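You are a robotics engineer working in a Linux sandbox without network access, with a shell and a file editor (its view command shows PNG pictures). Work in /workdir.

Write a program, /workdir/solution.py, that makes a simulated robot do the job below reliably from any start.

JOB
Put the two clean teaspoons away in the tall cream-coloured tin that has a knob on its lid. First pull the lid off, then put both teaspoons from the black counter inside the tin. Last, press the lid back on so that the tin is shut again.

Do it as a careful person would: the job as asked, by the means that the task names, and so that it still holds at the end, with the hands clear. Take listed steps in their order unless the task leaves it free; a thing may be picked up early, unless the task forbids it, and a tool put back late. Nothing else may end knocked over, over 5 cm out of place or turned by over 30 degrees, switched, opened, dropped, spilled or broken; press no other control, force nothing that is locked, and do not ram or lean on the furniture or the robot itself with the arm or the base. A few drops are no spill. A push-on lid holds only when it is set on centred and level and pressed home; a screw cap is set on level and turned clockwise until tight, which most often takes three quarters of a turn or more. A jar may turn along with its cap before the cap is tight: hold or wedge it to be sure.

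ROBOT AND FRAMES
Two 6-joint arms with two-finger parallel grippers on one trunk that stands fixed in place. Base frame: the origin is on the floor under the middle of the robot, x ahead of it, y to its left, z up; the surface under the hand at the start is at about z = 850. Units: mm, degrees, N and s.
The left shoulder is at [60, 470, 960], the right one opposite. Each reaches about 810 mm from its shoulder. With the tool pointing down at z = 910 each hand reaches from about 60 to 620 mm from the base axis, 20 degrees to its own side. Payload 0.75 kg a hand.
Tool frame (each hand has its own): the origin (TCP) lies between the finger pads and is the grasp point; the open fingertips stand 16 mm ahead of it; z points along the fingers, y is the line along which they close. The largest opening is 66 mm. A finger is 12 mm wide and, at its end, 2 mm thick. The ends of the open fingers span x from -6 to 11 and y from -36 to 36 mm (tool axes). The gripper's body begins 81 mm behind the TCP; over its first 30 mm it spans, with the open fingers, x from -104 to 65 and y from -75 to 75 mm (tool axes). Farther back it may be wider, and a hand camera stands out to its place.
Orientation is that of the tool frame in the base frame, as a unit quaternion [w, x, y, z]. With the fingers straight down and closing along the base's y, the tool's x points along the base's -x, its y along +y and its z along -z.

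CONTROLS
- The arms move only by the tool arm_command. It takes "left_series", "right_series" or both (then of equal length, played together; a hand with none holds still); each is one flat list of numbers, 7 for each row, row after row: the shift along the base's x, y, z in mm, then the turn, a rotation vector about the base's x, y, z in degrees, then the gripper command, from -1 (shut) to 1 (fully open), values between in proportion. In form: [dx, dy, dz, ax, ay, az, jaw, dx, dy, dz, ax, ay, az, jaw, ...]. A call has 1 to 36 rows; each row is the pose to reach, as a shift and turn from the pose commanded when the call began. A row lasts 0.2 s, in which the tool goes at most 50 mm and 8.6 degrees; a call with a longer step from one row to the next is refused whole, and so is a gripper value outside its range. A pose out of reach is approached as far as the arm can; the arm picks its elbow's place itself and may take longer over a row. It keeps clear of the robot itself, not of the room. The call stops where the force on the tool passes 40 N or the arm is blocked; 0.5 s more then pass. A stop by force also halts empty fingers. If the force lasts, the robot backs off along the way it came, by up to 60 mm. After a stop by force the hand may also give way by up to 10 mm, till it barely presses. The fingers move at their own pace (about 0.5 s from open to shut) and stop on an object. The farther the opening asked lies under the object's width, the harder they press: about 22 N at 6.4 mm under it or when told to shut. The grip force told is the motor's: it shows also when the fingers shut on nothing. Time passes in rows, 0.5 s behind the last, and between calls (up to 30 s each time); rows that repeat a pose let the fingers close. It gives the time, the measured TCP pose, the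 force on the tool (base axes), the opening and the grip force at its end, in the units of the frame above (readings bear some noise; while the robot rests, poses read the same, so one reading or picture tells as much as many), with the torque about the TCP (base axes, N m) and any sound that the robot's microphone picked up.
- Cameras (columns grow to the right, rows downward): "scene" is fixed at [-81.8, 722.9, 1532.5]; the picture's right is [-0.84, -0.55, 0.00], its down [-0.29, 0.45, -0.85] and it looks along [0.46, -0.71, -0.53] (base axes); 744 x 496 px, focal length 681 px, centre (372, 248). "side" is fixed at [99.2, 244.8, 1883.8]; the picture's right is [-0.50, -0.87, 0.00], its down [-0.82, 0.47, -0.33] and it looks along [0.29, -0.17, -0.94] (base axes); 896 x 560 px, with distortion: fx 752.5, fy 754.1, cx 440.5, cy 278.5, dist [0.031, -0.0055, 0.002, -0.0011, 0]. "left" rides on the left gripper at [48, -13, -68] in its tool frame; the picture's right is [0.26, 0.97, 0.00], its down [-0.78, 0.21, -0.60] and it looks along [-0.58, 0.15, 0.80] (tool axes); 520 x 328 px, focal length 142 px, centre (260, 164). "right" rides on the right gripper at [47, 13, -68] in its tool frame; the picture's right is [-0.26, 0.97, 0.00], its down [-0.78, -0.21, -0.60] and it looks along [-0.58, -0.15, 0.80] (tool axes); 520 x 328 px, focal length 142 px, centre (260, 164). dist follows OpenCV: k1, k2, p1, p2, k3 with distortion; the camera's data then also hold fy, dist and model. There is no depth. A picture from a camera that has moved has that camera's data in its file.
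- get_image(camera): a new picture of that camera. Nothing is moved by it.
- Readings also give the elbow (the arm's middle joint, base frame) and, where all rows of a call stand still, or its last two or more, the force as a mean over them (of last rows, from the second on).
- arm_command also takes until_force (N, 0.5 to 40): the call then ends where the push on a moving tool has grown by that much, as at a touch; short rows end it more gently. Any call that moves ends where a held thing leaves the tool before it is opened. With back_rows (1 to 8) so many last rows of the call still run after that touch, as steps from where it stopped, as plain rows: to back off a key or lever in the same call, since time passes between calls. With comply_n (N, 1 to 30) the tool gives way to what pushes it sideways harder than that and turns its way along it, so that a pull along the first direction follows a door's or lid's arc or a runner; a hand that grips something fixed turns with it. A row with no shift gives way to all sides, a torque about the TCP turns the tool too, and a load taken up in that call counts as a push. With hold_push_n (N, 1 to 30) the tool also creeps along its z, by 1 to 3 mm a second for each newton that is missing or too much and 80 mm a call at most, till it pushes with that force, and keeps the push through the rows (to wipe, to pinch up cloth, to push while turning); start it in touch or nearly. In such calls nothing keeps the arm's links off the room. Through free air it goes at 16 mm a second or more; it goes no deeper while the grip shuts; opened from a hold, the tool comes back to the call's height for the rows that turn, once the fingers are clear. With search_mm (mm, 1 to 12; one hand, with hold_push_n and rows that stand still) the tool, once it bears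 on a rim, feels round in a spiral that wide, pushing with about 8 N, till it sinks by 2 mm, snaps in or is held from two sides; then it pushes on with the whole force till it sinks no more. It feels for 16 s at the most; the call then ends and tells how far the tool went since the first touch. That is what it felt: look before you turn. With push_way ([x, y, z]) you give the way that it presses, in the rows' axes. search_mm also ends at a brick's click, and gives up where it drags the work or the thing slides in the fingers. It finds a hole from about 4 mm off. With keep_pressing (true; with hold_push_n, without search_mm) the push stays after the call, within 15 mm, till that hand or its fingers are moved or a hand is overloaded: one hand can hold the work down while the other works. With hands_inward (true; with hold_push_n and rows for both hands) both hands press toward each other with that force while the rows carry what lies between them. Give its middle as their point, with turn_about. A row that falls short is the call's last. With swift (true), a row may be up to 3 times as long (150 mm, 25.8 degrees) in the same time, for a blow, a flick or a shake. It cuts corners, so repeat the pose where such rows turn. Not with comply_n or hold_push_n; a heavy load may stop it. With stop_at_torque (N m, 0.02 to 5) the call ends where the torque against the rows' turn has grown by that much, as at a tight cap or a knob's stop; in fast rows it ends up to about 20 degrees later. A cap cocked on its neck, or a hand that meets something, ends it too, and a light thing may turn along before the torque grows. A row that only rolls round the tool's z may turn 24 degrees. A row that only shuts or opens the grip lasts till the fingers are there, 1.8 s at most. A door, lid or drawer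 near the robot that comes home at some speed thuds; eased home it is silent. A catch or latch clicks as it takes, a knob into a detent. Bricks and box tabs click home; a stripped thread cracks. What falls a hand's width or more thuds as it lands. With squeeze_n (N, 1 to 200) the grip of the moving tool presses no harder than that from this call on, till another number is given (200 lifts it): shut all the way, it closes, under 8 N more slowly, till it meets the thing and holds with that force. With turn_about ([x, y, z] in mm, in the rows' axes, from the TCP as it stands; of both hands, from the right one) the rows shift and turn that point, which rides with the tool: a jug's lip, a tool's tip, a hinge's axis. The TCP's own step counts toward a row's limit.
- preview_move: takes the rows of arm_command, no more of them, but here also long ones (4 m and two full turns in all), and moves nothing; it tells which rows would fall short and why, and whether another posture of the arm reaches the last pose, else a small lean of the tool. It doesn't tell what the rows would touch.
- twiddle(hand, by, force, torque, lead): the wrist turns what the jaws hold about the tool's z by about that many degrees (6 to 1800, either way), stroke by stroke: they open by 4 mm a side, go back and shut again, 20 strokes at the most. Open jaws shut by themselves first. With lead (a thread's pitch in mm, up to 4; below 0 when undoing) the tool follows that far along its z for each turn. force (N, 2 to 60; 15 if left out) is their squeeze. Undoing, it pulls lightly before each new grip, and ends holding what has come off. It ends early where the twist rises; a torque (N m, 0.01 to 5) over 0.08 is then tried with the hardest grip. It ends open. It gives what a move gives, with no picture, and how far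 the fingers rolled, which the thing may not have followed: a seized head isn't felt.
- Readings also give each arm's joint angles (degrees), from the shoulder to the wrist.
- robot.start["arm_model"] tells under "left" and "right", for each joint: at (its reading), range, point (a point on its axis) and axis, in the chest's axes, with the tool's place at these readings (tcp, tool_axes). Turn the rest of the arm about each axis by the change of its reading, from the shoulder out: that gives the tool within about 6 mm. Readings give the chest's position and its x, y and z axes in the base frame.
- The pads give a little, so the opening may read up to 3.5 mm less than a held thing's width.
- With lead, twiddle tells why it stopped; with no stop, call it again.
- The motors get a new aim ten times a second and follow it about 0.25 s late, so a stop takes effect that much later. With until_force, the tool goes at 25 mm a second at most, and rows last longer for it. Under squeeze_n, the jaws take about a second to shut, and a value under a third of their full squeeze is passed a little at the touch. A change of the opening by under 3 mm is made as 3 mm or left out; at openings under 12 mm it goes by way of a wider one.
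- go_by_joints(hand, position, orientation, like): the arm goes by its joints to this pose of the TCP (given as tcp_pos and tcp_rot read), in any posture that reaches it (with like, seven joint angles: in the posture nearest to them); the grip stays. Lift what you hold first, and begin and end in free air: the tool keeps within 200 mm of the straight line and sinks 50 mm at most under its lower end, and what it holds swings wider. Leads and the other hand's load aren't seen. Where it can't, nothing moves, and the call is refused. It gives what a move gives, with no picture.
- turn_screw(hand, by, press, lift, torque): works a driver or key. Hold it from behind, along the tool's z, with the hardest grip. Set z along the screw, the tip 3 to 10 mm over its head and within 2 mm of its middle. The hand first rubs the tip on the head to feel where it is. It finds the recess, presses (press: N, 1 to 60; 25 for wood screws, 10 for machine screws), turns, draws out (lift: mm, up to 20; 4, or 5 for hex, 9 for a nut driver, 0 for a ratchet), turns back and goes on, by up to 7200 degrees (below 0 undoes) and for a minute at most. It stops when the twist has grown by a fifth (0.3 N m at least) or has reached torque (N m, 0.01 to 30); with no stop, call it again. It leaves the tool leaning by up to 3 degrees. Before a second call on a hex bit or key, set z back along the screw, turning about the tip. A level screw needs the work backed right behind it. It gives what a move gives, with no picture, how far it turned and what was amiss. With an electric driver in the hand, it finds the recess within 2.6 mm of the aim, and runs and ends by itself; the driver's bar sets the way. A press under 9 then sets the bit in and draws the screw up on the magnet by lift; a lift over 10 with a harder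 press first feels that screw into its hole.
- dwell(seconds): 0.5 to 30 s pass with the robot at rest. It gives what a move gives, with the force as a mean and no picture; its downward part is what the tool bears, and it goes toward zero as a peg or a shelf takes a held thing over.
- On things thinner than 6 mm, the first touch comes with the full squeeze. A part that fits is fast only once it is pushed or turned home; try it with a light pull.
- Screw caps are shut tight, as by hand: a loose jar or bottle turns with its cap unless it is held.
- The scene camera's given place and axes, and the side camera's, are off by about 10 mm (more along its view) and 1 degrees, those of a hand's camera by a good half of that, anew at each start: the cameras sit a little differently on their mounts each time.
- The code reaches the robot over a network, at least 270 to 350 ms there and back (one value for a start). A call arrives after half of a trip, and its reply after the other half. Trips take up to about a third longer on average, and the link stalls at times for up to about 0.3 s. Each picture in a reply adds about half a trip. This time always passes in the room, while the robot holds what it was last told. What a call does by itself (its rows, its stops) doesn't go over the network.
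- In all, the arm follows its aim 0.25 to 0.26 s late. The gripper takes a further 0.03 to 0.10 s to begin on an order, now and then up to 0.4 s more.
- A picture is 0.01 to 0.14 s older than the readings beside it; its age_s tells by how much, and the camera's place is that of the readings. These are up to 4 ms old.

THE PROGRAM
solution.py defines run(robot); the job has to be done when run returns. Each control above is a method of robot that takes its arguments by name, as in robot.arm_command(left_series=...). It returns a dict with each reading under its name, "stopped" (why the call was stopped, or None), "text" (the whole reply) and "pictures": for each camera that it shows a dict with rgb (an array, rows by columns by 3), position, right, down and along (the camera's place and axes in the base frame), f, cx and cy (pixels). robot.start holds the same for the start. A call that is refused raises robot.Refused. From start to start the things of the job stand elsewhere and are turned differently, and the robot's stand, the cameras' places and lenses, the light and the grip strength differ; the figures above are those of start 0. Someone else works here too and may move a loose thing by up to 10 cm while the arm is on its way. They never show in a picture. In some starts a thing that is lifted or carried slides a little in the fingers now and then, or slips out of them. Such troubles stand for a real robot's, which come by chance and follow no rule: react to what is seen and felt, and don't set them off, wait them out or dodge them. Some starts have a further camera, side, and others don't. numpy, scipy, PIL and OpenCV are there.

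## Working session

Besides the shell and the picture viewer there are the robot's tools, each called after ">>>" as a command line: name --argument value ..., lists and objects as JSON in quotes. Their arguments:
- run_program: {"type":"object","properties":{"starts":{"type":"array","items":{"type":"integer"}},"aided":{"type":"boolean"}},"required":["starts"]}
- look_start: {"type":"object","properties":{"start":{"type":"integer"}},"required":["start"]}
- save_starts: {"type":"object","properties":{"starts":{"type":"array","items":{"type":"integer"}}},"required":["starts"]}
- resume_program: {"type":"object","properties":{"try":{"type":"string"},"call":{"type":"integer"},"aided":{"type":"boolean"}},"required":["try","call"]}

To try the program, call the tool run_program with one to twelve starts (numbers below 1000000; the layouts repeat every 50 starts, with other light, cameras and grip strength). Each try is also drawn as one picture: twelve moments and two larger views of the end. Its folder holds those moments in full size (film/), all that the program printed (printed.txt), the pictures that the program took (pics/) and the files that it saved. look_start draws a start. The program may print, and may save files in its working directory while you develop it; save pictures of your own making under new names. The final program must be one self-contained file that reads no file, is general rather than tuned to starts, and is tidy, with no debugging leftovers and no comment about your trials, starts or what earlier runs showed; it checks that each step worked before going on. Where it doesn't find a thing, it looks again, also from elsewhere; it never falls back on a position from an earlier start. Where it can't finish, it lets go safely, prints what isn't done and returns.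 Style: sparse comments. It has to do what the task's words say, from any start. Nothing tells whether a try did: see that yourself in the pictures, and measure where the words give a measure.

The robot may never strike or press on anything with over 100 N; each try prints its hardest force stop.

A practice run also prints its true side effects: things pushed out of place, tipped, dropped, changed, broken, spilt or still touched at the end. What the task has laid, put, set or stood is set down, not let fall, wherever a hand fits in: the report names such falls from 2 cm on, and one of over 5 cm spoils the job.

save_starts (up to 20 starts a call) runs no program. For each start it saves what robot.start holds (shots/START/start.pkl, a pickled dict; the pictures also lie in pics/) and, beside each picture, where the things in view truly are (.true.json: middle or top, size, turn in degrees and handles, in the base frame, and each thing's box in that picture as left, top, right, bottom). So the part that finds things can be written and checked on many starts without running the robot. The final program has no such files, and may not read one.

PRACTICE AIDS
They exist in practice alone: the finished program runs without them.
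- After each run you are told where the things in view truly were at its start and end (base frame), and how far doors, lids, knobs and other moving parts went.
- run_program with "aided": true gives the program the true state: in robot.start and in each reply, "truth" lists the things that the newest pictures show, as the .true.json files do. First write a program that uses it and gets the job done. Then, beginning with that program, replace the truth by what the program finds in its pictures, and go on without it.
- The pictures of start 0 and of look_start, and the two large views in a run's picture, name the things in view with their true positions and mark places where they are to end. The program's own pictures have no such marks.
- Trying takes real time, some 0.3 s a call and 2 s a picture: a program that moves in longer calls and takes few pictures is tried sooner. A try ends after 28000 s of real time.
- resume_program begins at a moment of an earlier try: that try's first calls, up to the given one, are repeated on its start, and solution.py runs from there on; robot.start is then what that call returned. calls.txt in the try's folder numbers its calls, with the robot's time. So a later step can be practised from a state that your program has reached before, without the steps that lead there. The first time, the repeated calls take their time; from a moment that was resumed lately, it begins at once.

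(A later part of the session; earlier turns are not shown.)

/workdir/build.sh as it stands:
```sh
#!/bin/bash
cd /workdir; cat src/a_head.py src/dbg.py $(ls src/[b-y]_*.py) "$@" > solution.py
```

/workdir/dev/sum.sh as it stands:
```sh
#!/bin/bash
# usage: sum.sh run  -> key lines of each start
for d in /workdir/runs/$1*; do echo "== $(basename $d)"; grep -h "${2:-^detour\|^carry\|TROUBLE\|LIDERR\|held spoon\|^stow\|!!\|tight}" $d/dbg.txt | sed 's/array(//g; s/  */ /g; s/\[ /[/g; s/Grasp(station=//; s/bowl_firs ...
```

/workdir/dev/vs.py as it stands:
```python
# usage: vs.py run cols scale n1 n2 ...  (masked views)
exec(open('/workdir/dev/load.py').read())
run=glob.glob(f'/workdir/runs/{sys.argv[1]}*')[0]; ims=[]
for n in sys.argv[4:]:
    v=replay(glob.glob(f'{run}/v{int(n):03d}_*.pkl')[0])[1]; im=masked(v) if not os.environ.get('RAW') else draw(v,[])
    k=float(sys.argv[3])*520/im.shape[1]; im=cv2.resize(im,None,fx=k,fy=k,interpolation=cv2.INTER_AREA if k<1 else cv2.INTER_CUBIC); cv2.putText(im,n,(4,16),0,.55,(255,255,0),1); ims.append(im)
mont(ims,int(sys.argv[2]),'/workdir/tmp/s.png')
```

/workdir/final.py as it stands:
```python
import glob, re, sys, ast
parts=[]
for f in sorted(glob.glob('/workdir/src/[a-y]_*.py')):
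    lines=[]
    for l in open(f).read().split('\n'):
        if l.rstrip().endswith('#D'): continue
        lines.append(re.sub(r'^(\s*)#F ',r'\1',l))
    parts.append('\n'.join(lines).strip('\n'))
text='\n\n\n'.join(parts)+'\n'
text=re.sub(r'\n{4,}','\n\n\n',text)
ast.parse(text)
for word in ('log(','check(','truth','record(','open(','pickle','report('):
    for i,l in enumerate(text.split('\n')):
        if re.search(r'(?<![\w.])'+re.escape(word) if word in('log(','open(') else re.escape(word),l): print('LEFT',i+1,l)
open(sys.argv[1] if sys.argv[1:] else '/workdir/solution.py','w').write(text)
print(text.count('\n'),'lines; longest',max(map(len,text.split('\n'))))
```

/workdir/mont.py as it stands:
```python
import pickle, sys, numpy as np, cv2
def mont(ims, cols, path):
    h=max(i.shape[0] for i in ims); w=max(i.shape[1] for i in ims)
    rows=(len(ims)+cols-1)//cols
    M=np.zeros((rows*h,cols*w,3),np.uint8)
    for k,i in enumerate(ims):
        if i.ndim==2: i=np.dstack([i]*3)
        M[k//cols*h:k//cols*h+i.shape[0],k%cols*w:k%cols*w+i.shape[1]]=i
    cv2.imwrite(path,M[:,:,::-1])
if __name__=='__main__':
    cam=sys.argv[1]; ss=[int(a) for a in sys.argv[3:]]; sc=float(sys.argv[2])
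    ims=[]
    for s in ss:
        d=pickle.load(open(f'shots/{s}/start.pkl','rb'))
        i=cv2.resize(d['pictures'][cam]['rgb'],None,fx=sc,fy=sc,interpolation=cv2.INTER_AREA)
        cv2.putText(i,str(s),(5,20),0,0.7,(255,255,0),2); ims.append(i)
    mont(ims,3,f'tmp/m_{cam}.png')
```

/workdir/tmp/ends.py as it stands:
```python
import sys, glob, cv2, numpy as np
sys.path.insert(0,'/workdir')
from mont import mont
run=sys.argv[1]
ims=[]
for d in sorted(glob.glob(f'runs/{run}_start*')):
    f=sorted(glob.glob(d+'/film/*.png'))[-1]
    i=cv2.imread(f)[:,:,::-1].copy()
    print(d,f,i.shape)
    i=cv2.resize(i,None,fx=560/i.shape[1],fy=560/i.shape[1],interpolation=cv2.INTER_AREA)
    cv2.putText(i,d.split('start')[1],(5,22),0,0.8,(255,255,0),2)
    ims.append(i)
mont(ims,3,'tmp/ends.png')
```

View /workdir/runs/058_start1036/film.png

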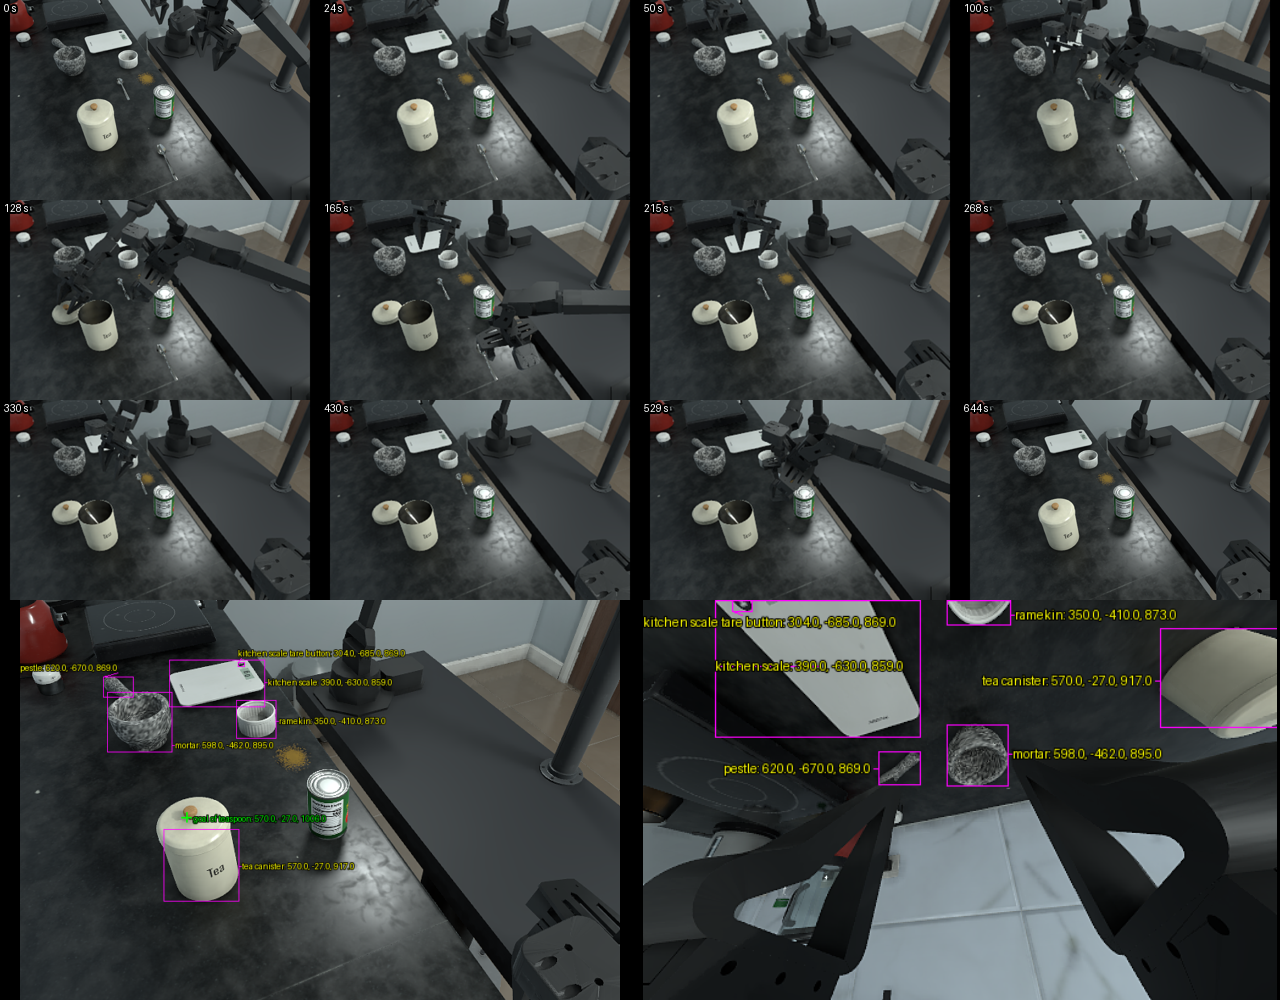

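>>> run_program --starts '[1048,1049,1050,1051,1052,1053,1054,1055,1056,1057,1058,1059]'

```text
start 1048: the program ran to its end; ended at 521 s after 249 calls; force stops 0; side effects: none; picture: runs/059_start1048/film.png
truly, at the start (base frame, mm): tea canister middle [546.0, -35.0, 917.0], turned 101.0 degrees; teaspoon middle [410.0, 250.0, 857.0], turned -90.0 degrees; teaspoon middle [430.0, -140.0, 857.0], turned -90.0 degrees; can of tomatoes middle [330.0, 50.0, 905.0], turned -90.0 degrees; lid middle [546.0, -35.0, 993.0], turned 101.0 degrees; ramekin middle [350.0, -310.0, 873.0], turned -90.0 degrees; garlic bulb middle [569.0, 569.0, 877.0], turned -90.0 degrees; garlic skin middle [558.0, 567.0, 866.0], turned -90.0 degrees; garlic skin middle [563.0, 556.0, 866.0], turned -90.0 degrees; garlic skin middle [578.0, 557.0, 866.0], turned -90.0 degrees; garlic skin middle [579.0, 574.0, 866.0], turned -90.0 degrees
truly, at the end (base frame, mm): tea canister middle [545.0, -38.0, 917.0], turned 103.0 degrees; teaspoon middle [544.0, -39.0, 907.0], turned 138.0 degrees; teaspoon middle [540.0, -31.0, 907.0], turned -144.0 degrees; kitchen scale middle [390.0, -530.0, 859.0], turned -90.0 degrees; kitchen scale tare button middle [304.0, -585.0, 869.0], slid to -0.0 (shut 0.0, open 2.0); ramekin middle [350.0, -310.0, 873.0], turned -90.0 degrees; garlic bulb middle [569.0, 569.0, 877.0], turned -90.0 degrees; garlic skin middle [558.0, 567.0, 866.0], turned -90.0 degrees; garlic skin middle [563.0, 556.0, 866.0], turned -90.0 degrees; mortar middle [598.0, -362.0, 895.0], turned -90.0 degrees; garlic skin middle [578.0, 557.0, 866.0], turned -90.0 degrees; garlic skin middle [579.0, 574.0, 866.0], turned -90.0 degrees; pestle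 middle [620.0, -570.0, 869.0], turned -65.0 degrees
truly, parts that move: kitchen scale tare button slides from 0 (shut) to 2 (open) mm: -0 at the start, -0 to -0 on the way, -0 at the end; dial turns from 0 (shut) to 355 (open) degrees: 0 at the start, 0 to 0 on the way, 0 at the end
  trouble: stow_spoon 90 a teaspoon is not where it was

start 1049: the program ran to its end; ended at 369 s after 192 calls; force stops 0; side effects: none; picture: runs/059_start1049/film.png
truly, at the start (base frame, mm): tea canister middle [607.0, 68.0, 917.0], turned 86.0 degrees; teaspoon middle [460.0, 150.0, 857.0], turned -90.0 degrees; teaspoon middle [480.0, -240.0, 857.0], turned -90.0 degrees; ramekin middle [400.0, -410.0, 873.0], turned -90.0 degrees; can of tomatoes middle [380.0, -50.0, 905.0], turned -90.0 degrees; kitchen scale tare button middle [354.0, -685.0, 869.0], slid to -0.0 (shut 0.0, open 2.0); kitchen scale middle [440.0, -630.0, 859.0], turned -90.0 degrees; lid middle [607.0, 68.0, 993.0], turned 86.0 degrees; mortar middle [648.0, -462.0, 895.0], turned -90.0 degrees
truly, at the end (base frame, mm): tea canister middle [606.0, 69.0, 917.0], turned 89.0 degrees; teaspoon middle [619.0, 65.0, 915.0], turned 131.0 degrees; teaspoon middle [603.0, 67.0, 907.0], turned 120.0 degrees; ramekin middle [400.0, -410.0, 873.0], turned -90.0 degrees; kitchen scale middle [440.0, -630.0, 859.0], turned -90.0 degrees; garlic bulb middle [619.0, 469.0, 877.0], turned -90.0 degrees; garlic skin middle [608.0, 467.0, 866.0], turned -90.0 degrees; kitchen scale tare button middle [354.0, -685.0, 869.0], slid to -0.0 (shut 0.0, open 2.0); garlic skin middle [613.0, 456.0, 866.0], turned -90.0 degrees; mortar middle [648.0, -462.0, 895.0], turned -90.0 degrees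; garlic skin middle [628.0, 457.0, 866.0], turned -90.0 degrees
truly, parts that move: kitchen scale tare button slides from 0 (shut) to 2 (open) mm: -0 at the start, -0 to -0 on the way, -0 at the end

start 1050: the program ran to its end; ended at 417 s after 201 calls; force stops 0; side effects: none; picture: runs/059_start1050/film.png
truly, at the start (base frame, mm): tea canister middle [448.0, -19.0, 917.0], turned -178.0 degrees; teaspoon middle [410.0, 200.0, 857.0], turned -90.0 degrees; teaspoon middle [430.0, -190.0, 857.0], turned -90.0 degrees; lid middle [448.0, -19.0, 993.0], turned -178.0 degrees; can of tomatoes middle [330.0, 0.0, 905.0], turned -90.0 degrees; ramekin middle [350.0, -360.0, 873.0], turned -90.0 degrees; garlic bulb middle [569.0, 519.0, 877.0], turned -90.0 degrees; garlic skin middle [558.0, 517.0, 866.0], turned -90.0 degrees; garlic skin middle [563.0, 506.0, 866.0], turned -90.0 degrees; garlic skin middle [578.0, 507.0, 866.0], turned -90.0 degrees; garlic skin middle [579.0, 524.0, 866.0], turned -90.0 degrees
truly, at the end (base frame, mm): tea canister middle [445.0, -21.0, 917.0], turned -177.0 degrees; teaspoon middle [454.0, -30.0, 916.0], turned 128.0 degrees; teaspoon middle [443.0, -20.0, 905.0], turned 51.0 degrees; ramekin middle [350.0, -360.0, 873.0], turned -90.0 degrees; kitchen scale middle [390.0, -580.0, 859.0], turned -90.0 degrees; garlic bulb middle [569.0, 519.0, 877.0], turned -90.0 degrees; garlic skin middle [558.0, 517.0, 866.0], turned -90.0 degrees; garlic skin middle [563.0, 506.0, 866.0], turned -90.0 degrees; mortar middle [598.0, -412.0, 895.0], turned -90.0 degrees; garlic skin middle [578.0, 507.0, 866.0], turned -90.0 degrees; garlic skin middle [579.0, 524.0, 866.0], turned -90.0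 degrees; pestle middle [620.0, -620.0, 869.0], turned -65.0 degrees; bowl middle [750.0, 500.0, 884.0], turned -90.0 degrees
truly, parts that move: kitchen scale tare button slides from 0 (shut) to 2 (open) mm: -0 at the start, -0 to -0 on the way, -0 at the end

start 1051: the program ran to its end; ended at 387 s after 194 calls; force stops 0; side effects: none; picture: runs/059_start1051/film.png
truly, at the start (base frame, mm): tea canister middle [569.0, -12.0, 917.0], turned 75.0 degrees; teaspoon middle [410.0, 150.0, 857.0], turned -90.0 degrees; teaspoon middle [430.0, -240.0, 857.0], turned -90.0 degrees; can of tomatoes middle [330.0, -50.0, 905.0], turned -90.0 degrees; lid middle [569.0, -12.0, 993.0], turned 75.0 degrees; ramekin middle [350.0, -410.0, 873.0], turned -90.0 degrees
truly, at the end (base frame, mm): tea canister middle [568.0, -12.0, 917.0], turned 70.0 degrees; teaspoon middle [573.0, -6.0, 907.0], turned 137.0 degrees; teaspoon middle [568.0, -12.0, 906.0], turned -131.0 degrees; ramekin middle [350.0, -410.0, 873.0], turned -90.0 degrees; garlic bulb middle [569.0, 469.0, 877.0], turned -90.0 degrees; garlic skin middle [558.0, 466.0, 866.0], turned -90.0 degrees; mortar middle [598.0, -462.0, 895.0], turned -90.0 degrees; kitchen scale middle [390.0, -630.0, 859.0], turned -90.0 degrees; garlic skin middle [563.0, 455.0, 866.0], turned -90.0 degrees; garlic skin middle [579.0, 457.0, 866.0], turned -90.0 degrees; garlic skin middle [579.0, 474.0, 866.0], turned -90.0 degrees; kitchen scale tare button middle [304.0, -685.0, 869.0], slid to -0.0 (shut 0.0, open 2.0); pestle middle [620.0, -670.0, 869.0], turned -65.0 degrees; bowl middle [750.0, 450.0, 884.0], turned -90.0 degrees
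truly, parts that move: kitchen scale tare button slides from 0 (shut) to 2 (open) mm: -0 at the start, -0 to -0 on the way, -0 at the end

start 1052: the program ran to its end; ended at 848 s after 379 calls; force stops 0; side effects: none; picture: runs/059_start1052/film.png
truly, at the start (base frame, mm): tea canister middle [550.0, 32.0, 917.0], turned 115.0 degrees; teaspoon middle [410.0, 350.0, 857.0], turned -90.0 degrees; teaspoon middle [430.0, -40.0, 857.0], turned -90.0 degrees; can of tomatoes middle [330.0, 150.0, 905.0], turned -90.0 degrees; ramekin middle [350.0, -210.0, 873.0], turned -90.0 degrees; lid middle [550.0, 32.0, 993.0], turned 115.0 degrees
truly, at the end (base frame, mm): tea canister middle [550.0, 35.0, 917.0], turned 116.0 degrees; teaspoon middle [560.0, 27.0, 916.0], turned 141.0 degrees; teaspoon middle [549.0, 35.0, 905.0], turned 62.0 degrees; kitchen scale middle [390.0, -430.0, 859.0], turned -90.0 degrees; pestle middle [620.0, -470.0, 869.0], turned -65.0 degrees; ramekin middle [350.0, -210.0, 873.0], turned -90.0 degrees; mortar middle [598.0, -262.0, 895.0], turned -90.0 degrees; can of tomatoes middle [330.0, 150.0, 905.0], turned -90.0 degrees; induction plate middle [495.0, -810.0, 882.0], turned -90.0 degrees
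truly, parts that move: kitchen scale tare button slides from 0 (shut) to 2 (open) mm: -0 at the start, -0 to -0 on the way, -0 at the end; dial turns from 0 (shut) to 355 (open) degrees: 0 at the start, 0 to 0 on the way, 0 at the end; blender speed dial turns from 0 (shut) to 120 (open) degrees: 0 at the start, 0 to 0 on the way, 0 at the end
  trouble: stow_spoon 90 a teaspoon is not where it was
  trouble: stow_spoon 163 something slipped out of the left hand
  trouble: close_tin 302 something slipped out of the left hand

start 1053: the program ran to its end; ended at 368 s after 189 calls; force stops 0; side effects: none; picture: runs/059_start1053/film.png
truly, at the start (base frame, mm): tea canister middle [527.0, 36.0, 917.0], turned -129.0 degrees; teaspoon middle [460.0, 200.0, 857.0], turned -90.0 degrees; teaspoon middle [480.0, -190.0, 857.0], turned -90.0 degrees; can of tomatoes middle [380.0, 0.0, 905.0], turned -90.0 degrees; ramekin middle [400.0, -360.0, 873.0], turned -90.0 degrees; kitchen scale tare button middle [354.0, -635.0, 869.0], slid to -0.0 (shut 0.0, open 2.0); lid middle [527.0, 36.0, 993.0], turned -129.0 degrees; kitchen scale middle [440.0, -580.0, 859.0], turned -90.0 degrees; mortar middle [648.0, -412.0, 895.0], turned -90.0 degrees
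truly, at the end (base frame, mm): tea canister middle [526.0, 39.0, 917.0], turned -127.0 degrees; teaspoon middle [540.0, 38.0, 915.0], turned 144.0 degrees; teaspoon middle [526.0, 39.0, 906.0], turned -131.0 degrees; ramekin middle [400.0, -360.0, 873.0], turned -90.0 degrees; kitchen scale middle [440.0, -580.0, 859.0], turned -90.0 degrees; kitchen scale tare button middle [354.0, -635.0, 869.0], slid to -0.0 (shut 0.0, open 2.0); garlic bulb middle [619.0, 519.0, 877.0], turned -90.0 degrees; garlic skin middle [608.0, 517.0, 866.0], turned -90.0 degrees; garlic skin middle [613.0, 506.0, 866.0], turned -90.0 degrees; garlic skin middle [615.0, 526.0, 866.0], turned -90.0 degrees; mortar middle [648.0, -412.0, 895.0], turned -90.0 degrees; garlic skin middle [628.0, 507.0, 866.0], turned -90.0 degrees; pestle middle [670.0, -620.0, 869.0], turned -65.0 degrees
truly, parts that move: kitchen scale tare button slides from 0 (shut) to 2 (open) mm: -0 at the start, -0 to -0 on the way, -0 at the end; left crockery cupboard door turns from 0 (shut) to 108 (open) degrees: 0 at the start, 0 to 0 on the way, 0 at the end; right crockery cupboard door turns from 0 (shut) to 108 (open) degrees: 0 at the start, 0 to 0 on the way, 0 at the end

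start 1054: the program ran to its end; ended at 417 s after 214 calls; force stops 0; side effects: none; picture: runs/059_start1054/film.png
truly, at the start (base frame, mm): tea canister middle [637.0, 126.0, 917.0], turned 70.0 degrees; teaspoon middle [510.0, 200.0, 857.0], turned -90.0 degrees; teaspoon middle [530.0, -190.0, 857.0], turned -90.0 degrees; ramekin middle [450.0, -360.0, 873.0], turned -90.0 degrees; kitchen scale tare button middle [404.0, -635.0, 869.0], slid to -0.0 (shut 0.0, open 2.0); kitchen scale middle [490.0, -580.0, 859.0], turned -90.0 degrees
truly, at the end (base frame, mm): tea canister middle [636.0, 128.0, 917.0], turned 71.0 degrees; teaspoon middle [651.0, 118.0, 918.0], turned 150.0 degrees; teaspoon middle [634.0, 126.0, 906.0], turned 126.0 degrees; ramekin middle [450.0, -360.0, 873.0], turned -90.0 degrees; kitchen scale middle [490.0, -580.0, 859.0], turned -90.0 degrees; kitchen scale tare button middle [404.0, -635.0, 869.0], slid to -0.0 (shut 0.0, open 2.0); garlic bulb middle [669.0, 519.0, 877.0], turned -90.0 degrees; garlic skin middle [658.0, 517.0, 866.0], turned -90.0 degrees; garlic skin middle [663.0, 506.0, 866.0], turned -90.0 degrees; mortar middle [698.0, -412.0, 895.0], turned -90.0 degrees; garlic skin middle [678.0, 507.0, 866.0], turned -90.0 degrees; garlic skin middle [679.0, 524.0, 866.0], turned -90.0 degrees; lid middle [636.0, 128.0, 993.0], turned 71.0 degrees
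truly, parts that move: kitchen scale tare button slides from 0 (shut) to 2 (open) mm: -0 at the start, -0 to -0 on the way, -0 at the end

start 1055: the program ran to its end; ended at 373 s after 192 calls; force stops 0; side effects: none; picture: runs/059_start1055/film.png
truly, at the start (base frame, mm): tea canister middle [616.0, 98.0, 917.0], turned -171.0 degrees; teaspoon middle [410.0, 250.0, 857.0], turned -90.0 degrees; teaspoon middle [430.0, -140.0, 857.0], turned -90.0 degrees; can of tomatoes middle [330.0, 50.0, 905.0], turned -90.0 degrees; kitchen scale tare button middle [304.0, -585.0, 869.0], slid to -0.0 (shut 0.0, open 2.0); kitchen scale middle [390.0, -530.0, 859.0], turned -90.0 degrees; ramekin middle [350.0, -310.0, 873.0], turned -90.0 degrees; lid middle [616.0, 98.0, 993.0], turned -171.0 degrees; mortar middle [598.0, -362.0, 895.0], turned -90.0 degrees; pestle middle [620.0, -570.0, 869.0], turned -65.0 degrees
truly, at the end (base frame, mm): tea canister middle [615.0, 97.0, 917.0], turned -169.0 degrees; teaspoon middle [633.0, 98.0, 917.0], turned 150.0 degrees; teaspoon middle [607.0, 88.0, 909.0], turned 135.0 degrees; kitchen scale middle [390.0, -530.0, 859.0], turned -90.0 degrees; kitchen scale tare button middle [304.0, -585.0, 869.0], slid to -0.0 (shut 0.0, open 2.0); ramekin middle [350.0, -310.0, 873.0], turned -90.0 degrees; garlic bulb middle [569.0, 569.0, 877.0], turned -90.0 degrees; garlic skin middle [558.0, 567.0, 866.0], turned -90.0 degrees; garlic skin middle [563.0, 556.0, 866.0], turned -90.0 degrees; mortar middle [598.0, -362.0, 895.0], turned -90.0 degrees; garlic skin middle [578.0, 557.0, 866.0], turned -90.0 degrees; pestle middle [620.0, -570.0, 869.0], turned -65.0 degrees
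truly, parts that move: kitchen scale tare button slides from 0 (shut) to 2 (open) mm: -0 at the start, -0 to -0 on the way, -0 at the end

start 1056: the program ran to its end; ended at 383 s after 193 calls; force stops 0; side effects: none; picture: runs/059_start1056/film.png
truly, at the start (base frame, mm): tea canister middle [556.0, -28.0, 917.0], turned -7.0 degrees; teaspoon middle [410.0, 150.0, 857.0], turned -90.0 degrees; teaspoon middle [430.0, -240.0, 857.0], turned -90.0 degrees; can of tomatoes middle [330.0, -50.0, 905.0], turned -90.0 degrees; lid middle [556.0, -28.0, 993.0], turned -7.0 degrees; ramekin middle [350.0, -410.0, 873.0], turned -90.0 degrees
truly, at the end (base frame, mm): tea canister middle [556.0, -31.0, 917.0], turned -6.0 degrees; teaspoon middle [569.0, -37.0, 916.0], turned 118.0 degrees; teaspoon middle [565.0, -24.0, 914.0], turned -132.0 degrees; ramekin middle [350.0, -410.0, 873.0], turned -90.0 degrees; garlic bulb middle [569.0, 469.0, 877.0], turned -90.0 degrees; mortar middle [598.0, -462.0, 895.0], turned -90.0 degrees; kitchen scale middle [390.0, -630.0, 859.0], turned -90.0 degrees; garlic skin middle [558.0, 467.0, 866.0], turned -90.0 degrees; garlic skin middle [563.0, 456.0, 866.0], turned -90.0 degrees; garlic skin middle [578.0, 457.0, 866.0], turned -90.0 degrees; kitchen scale tare button middle [304.0, -685.0, 869.0], slid to -0.0 (shut 0.0, open 2.0); pestle middle [620.0, -670.0, 869.0], turned -65.0 degrees
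truly, parts that move: kitchen scale tare button slides from 0 (shut) to 2 (open) mm: -0 at the start, -0 to -0 on the way, -0 at the end

start 1057: the program ran to its end; ended at 377 s after 194 calls; force stops 0; side effects: none; picture: runs/059_start1057/film.png
truly, at the start (base frame, mm): tea canister middle [552.0, 19.0, 917.0], turned -84.0 degrees; teaspoon middle [410.0, 250.0, 857.0], turned -90.0 degrees; teaspoon middle [430.0, -140.0, 857.0], turned -90.0 degrees; can of tomatoes middle [330.0, 50.0, 905.0], turned -90.0 degrees; kitchen scale tare button middle [304.0, -585.0, 869.0], slid to -0.0 (shut 0.0, open 2.0); kitchen scale middle [390.0, -530.0, 859.0], turned -90.0 degrees; ramekin middle [350.0, -310.0, 873.0], turned -90.0 degrees; lid middle [552.0, 19.0, 993.0], turned -84.0 degrees; mortar middle [598.0, -362.0, 895.0], turned -90.0 degrees; pestle middle [620.0, -570.0, 869.0], turned -65.0 degrees
truly, at the end (base frame, mm): tea canister middle [552.0, 19.0, 917.0], turned -83.0 degrees; teaspoon middle [556.0, 24.0, 907.0], turned 138.0 degrees; teaspoon middle [551.0, 19.0, 906.0], turned -110.0 degrees; kitchen scale middle [390.0, -530.0, 859.0], turned -90.0 degrees; ramekin middle [350.0, -310.0, 873.0], turned -90.0 degrees; garlic bulb middle [569.0, 569.0, 877.0], turned -90.0 degrees; mortar middle [598.0, -362.0, 895.0], turned -90.0 degrees; garlic skin middle [558.0, 567.0, 866.0], turned -90.0 degrees; garlic skin middle [563.0, 556.0, 866.0], turned -90.0 degrees; garlic skin middle [578.0, 557.0, 866.0], turned -90.0 degrees; garlic skin middle [579.0, 574.0, 866.0], turned -90.0 degrees; pestle middle [620.0, -570.0, 869.0], turned -65.0 degrees
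truly, parts that move: kitchen scale tare button slides from 0 (shut) to 2 (open) mm: -0 at the start, -0 to -0 on the way, -0 at the end; left crockery cupboard door turns from 0 (shut) to 108 (open) degrees: 0 at the start, 0 to 0 on the way, 0 at the end; right crockery cupboard door turns from 0 (shut) to 108 (open) degrees: 0 at the start, 0 to 0 on the way, 0 at the end

start 1058: the program ran to its end; ended at 541 s after 260 calls; force stops 0; side effects: none; picture: runs/059_start1058/film.png
truly, at the start (base frame, mm): tea canister middle [571.0, 22.0, 917.0], turned 158.0 degrees; teaspoon middle [410.0, 150.0, 857.0], turned -90.0 degrees; teaspoon middle [430.0, -240.0, 857.0], turned -90.0 degrees; can of tomatoes middle [330.0, -50.0, 905.0], turned -90.0 degrees; lid middle [571.0, 22.0, 993.0], turned 158.0 degrees; garlic bulb middle [569.0, 469.0, 877.0], turned -90.0 degrees; garlic skin middle [558.0, 466.0, 866.0], turned -90.0 degrees; garlic skin middle [563.0, 455.0, 866.0], turned -90.0 degrees; garlic skin middle [565.0, 476.0, 866.0], turned -90.0 degrees; garlic skin middle [579.0, 457.0, 866.0], turned -90.0 degrees; garlic skin middle [579.0, 474.0, 866.0], turned -90.0 degrees; ramekin middle [350.0, -410.0, 873.0], turned -90.0 degrees
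truly, at the end (base frame, mm): tea canister middle [571.0, 23.0, 917.0], turned 158.0 degrees; teaspoon middle [590.0, 20.0, 918.0], turned 145.0 degrees; teaspoon middle [575.0, 18.0, 907.0], turned -136.0 degrees; ramekin middle [350.0, -410.0, 873.0], turned -90.0 degrees; garlic bulb middle [569.0, 469.0, 877.0], turned -90.0 degrees; mortar middle [598.0, -462.0, 895.0], turned -90.0 degrees; kitchen scale middle [390.0, -630.0, 859.0], turned -90.0 degrees; garlic skin middle [558.0, 466.0, 866.0], turned -90.0 degrees; garlic skin middle [563.0, 455.0, 866.0], turned -90.0 degrees; garlic skin middle [565.0, 476.0, 866.0], turned -90.0 degrees; garlic skin middle [579.0, 457.0, 866.0], turned -90.0 degrees; garlic skin middle [579.0, 474.0, 866.0], turned -90.0 degrees; kitchen scale tare button middle [304.0, -685.0, 869.0], slid to -0.0 (shut 0.0, open 2.0); pestle middle [620.0, -670.0, 869.0], turned -65.0 degrees
truly, parts that move: kitchen scale tare button slides from 0 (shut) to 2 (open) mm: -0 at the start, -0 to -0 on the way, -0 at the end; dial turns from 0 (shut) to 355 (open) degrees: 0 at the start, 0 to 0 on the way, 0 at the end
  trouble: stow_spoon 93 a teaspoon is not where it was

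start 1059: the program ran to its end; ended at 535 s after 254 calls; force stops 0; side effects: none; picture: runs/059_start1059/film.png
truly, at the start (base frame, mm): tea canister middle [594.0, 109.0, 917.0], turned 13.0 degrees; teaspoon middle [460.0, 200.0, 857.0], turned -90.0 degrees; teaspoon middle [480.0, -190.0, 857.0], turned -90.0 degrees; ramekin middle [400.0, -360.0, 873.0], turned -90.0 degrees; kitchen scale tare button middle [354.0, -635.0, 869.0], slid to -0.0 (shut 0.0, open 2.0); can of tomatoes middle [380.0, 0.0, 905.0], turned -90.0 degrees; kitchen scale middle [440.0, -580.0, 859.0], turned -90.0 degrees; lid middle [594.0, 109.0, 993.0], turned 13.0 degrees; mortar middle [648.0, -412.0, 895.0], turned -90.0 degrees
truly, at the end (base frame, mm): tea canister middle [593.0, 110.0, 917.0], turned 15.0 degrees; teaspoon middle [605.0, 111.0, 914.0], turned 143.0 degrees; teaspoon middle [583.0, 87.0, 920.0], turned 60.0 degrees; ramekin middle [400.0, -360.0, 873.0], turned -90.0 degrees; kitchen scale middle [440.0, -580.0, 859.0], turned -90.0 degrees; kitchen scale tare button middle [354.0, -635.0, 869.0], slid to -0.0 (shut 0.0, open 2.0); garlic bulb middle [619.0, 519.0, 877.0], turned -90.0 degrees; garlic skin middle [608.0, 517.0, 866.0], turned -90.0 degrees; garlic skin middle [613.0, 506.0, 866.0], turned -90.0 degrees; mortar middle [648.0, -412.0, 895.0], turned -90.0 degrees; garlic skin middle [628.0, 507.0, 866.0], turned -90.0 degrees; pestle middle [670.0, -620.0, 869.0], turned -65.0 degrees; lid middle [593.0, 110.0, 993.0], turned 13.0 degrees
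truly, parts that move: kitchen scale tare button slides from 0 (shut) to 2 (open) mm: -0 at the start, -0 to -0 on the way, -0 at the end; dial turns from 0 (shut) to 355 (open) degrees: 0 at the start, 0 to 0 on the way, 0 at the end
  trouble: stow_spoon 93 a teaspoon is not where it was
```

```bash
cd /workdir; python3 tmp/ends.py 059; for d in runs/059_*; do echo "$(basename $d) $(grep -c '!! snap' $d/dbg.txt) $(grep '!!' $d/dbg.txt | sed 's/  !! //; s/ None//' | cut -c1-30 | paste -s -d,)"; done; dev/sum.sh 059_start1052 '^spoons\|^stow\|^detour\|^carry\|TROUBLE\|!!\|tight\|hook'
```

```text
runs/059_start1048 runs/059_start1048/film/11_521s.png (400, 640, 3)
runs/059_start1049 runs/059_start1049/film/11_369s.png (400, 640, 3)
runs/059_start1050 runs/059_start1050/film/11_417s.png (400, 640, 3)
runs/059_start1051 runs/059_start1051/film/11_387s.png (400, 640, 3)
runs/059_start1052 runs/059_start1052/film/11_848s.png (400, 640, 3)
runs/059_start1053 runs/059_start1053/film/11_368s.png (400, 640, 3)
runs/059_start1054 runs/059_start1054/film/11_417s.png (400, 640, 3)
runs/059_start1055 runs/059_start1055/film/11_373s.png (400, 640, 3)
runs/059_start1056 runs/059_start1056/film/11_383s.png (400, 640, 3)
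runs/059_start1057 runs/059_start1057/film/11_377s.png (400, 640, 3)
runs/059_start1058 runs/059_start1058/film/11_541s.png (400, 640, 3)
runs/059_start1059 runs/059_start1059/film/11_535s.png (400, 640, 3)
059_start1048 1 pop,snap
059_start1049 1 pop,snap
059_start1050 1 pop,snap
059_start1051 1 pop,snap
059_start1052 1 pop,None stopped in row 4 (left ha,None stopped in row 7 (left ha,snap
059_start1053 1 pop,snap
059_start1054 1 pop,snap
059_start1055 1 pop,snap
059_start1056 1 pop,snap
059_start1057 1 pop,snap
059_start1058 1 pop,snap
059_start1059 1 pop,snap
== 059_start1052
spoons [([406.3, 351. , 850. ]), 272, 1.0), ([428.8, -38. , 850. ]), 270, 1.0)]
carry left [608. 184. 850.] 48 -15 18.3
 !! pop 
 tight route -0.0 [99.0, 99.0, 86.0, 93.0, 28.0, 99.0, 35.0, 57.0, 51.0]
stow left 45, True, 24) 34.3
TROUBLE stow_spoon a teaspoon is not where it was
spoons [([465. , 342.2, 850. ]), 274, 1.0), ([427.8, -38. , 850. ]), 272, 1.0)]
spoons [([465. , 342.2, 850. ]), 274, 1.0), ([427.8, -38. , 850. ]), 272, 1.0)]
stow left 45, True, 24) 34.3
 !!  stopped in row 4 (left hand): the held thing left the tool; the commanded pose is now the measured one
TROUBLE stow_spoon something slipped out of the left hand
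spoons [([454. , 359.7, 850. ]), 274, 1.0), ([429.3, -37. , 850. ]), 271, 1.0)]
spoons [([454. , 359.7, 850. ]), 274, 1.0), ([429.3, -37. , 850. ]), 271, 1.0)]
stow left 45, True, 24) 34.3
spoons []
stow right 78, False, 12) 73.7
spoons []
carry left [605.5 179.3 850. ] 48 -15 2.2
 !!  stopped in row 7 (left hand): the held thing left the tool; the commanded pose is now the measured one
TROUBLE close_tin something slipped out of the left hand
carry left [613.9 163.2 850. ] 48 -30 4.5
 hook 180
 !! snap 
```

View /workdir/tmp/ends.png

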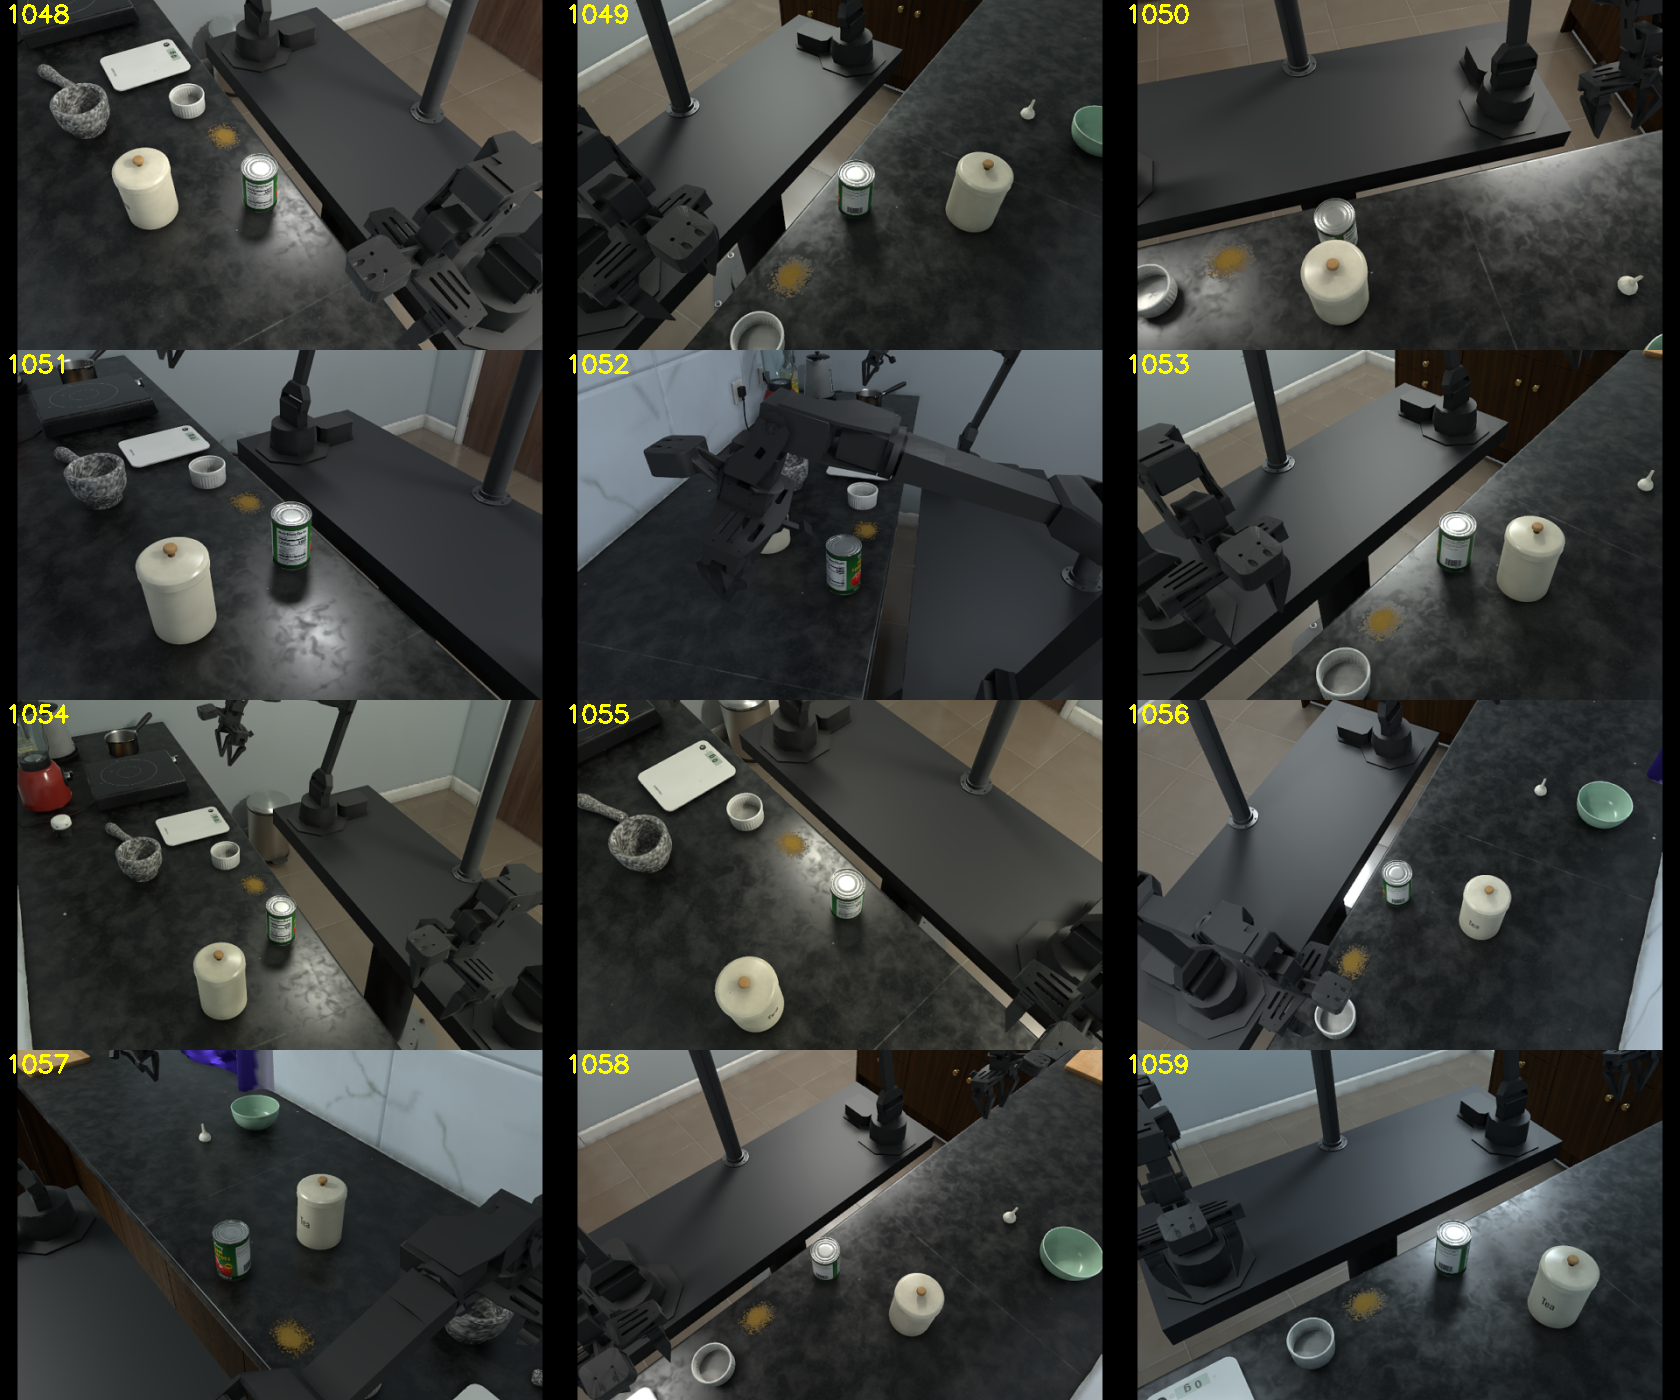

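```bash
cd /workdir && n=$(ls runs/059_start1052/v*.pkl | wc -l); python3 dev/vs.py 059_start1052 1 1.2 $n; python3 final.py; cp solution.py tmp/final_b.py; rm -rf tmp/src_b; cp -r src tmp/src_b; ./build.sh
```

```text
1831 lines; longest 119
```

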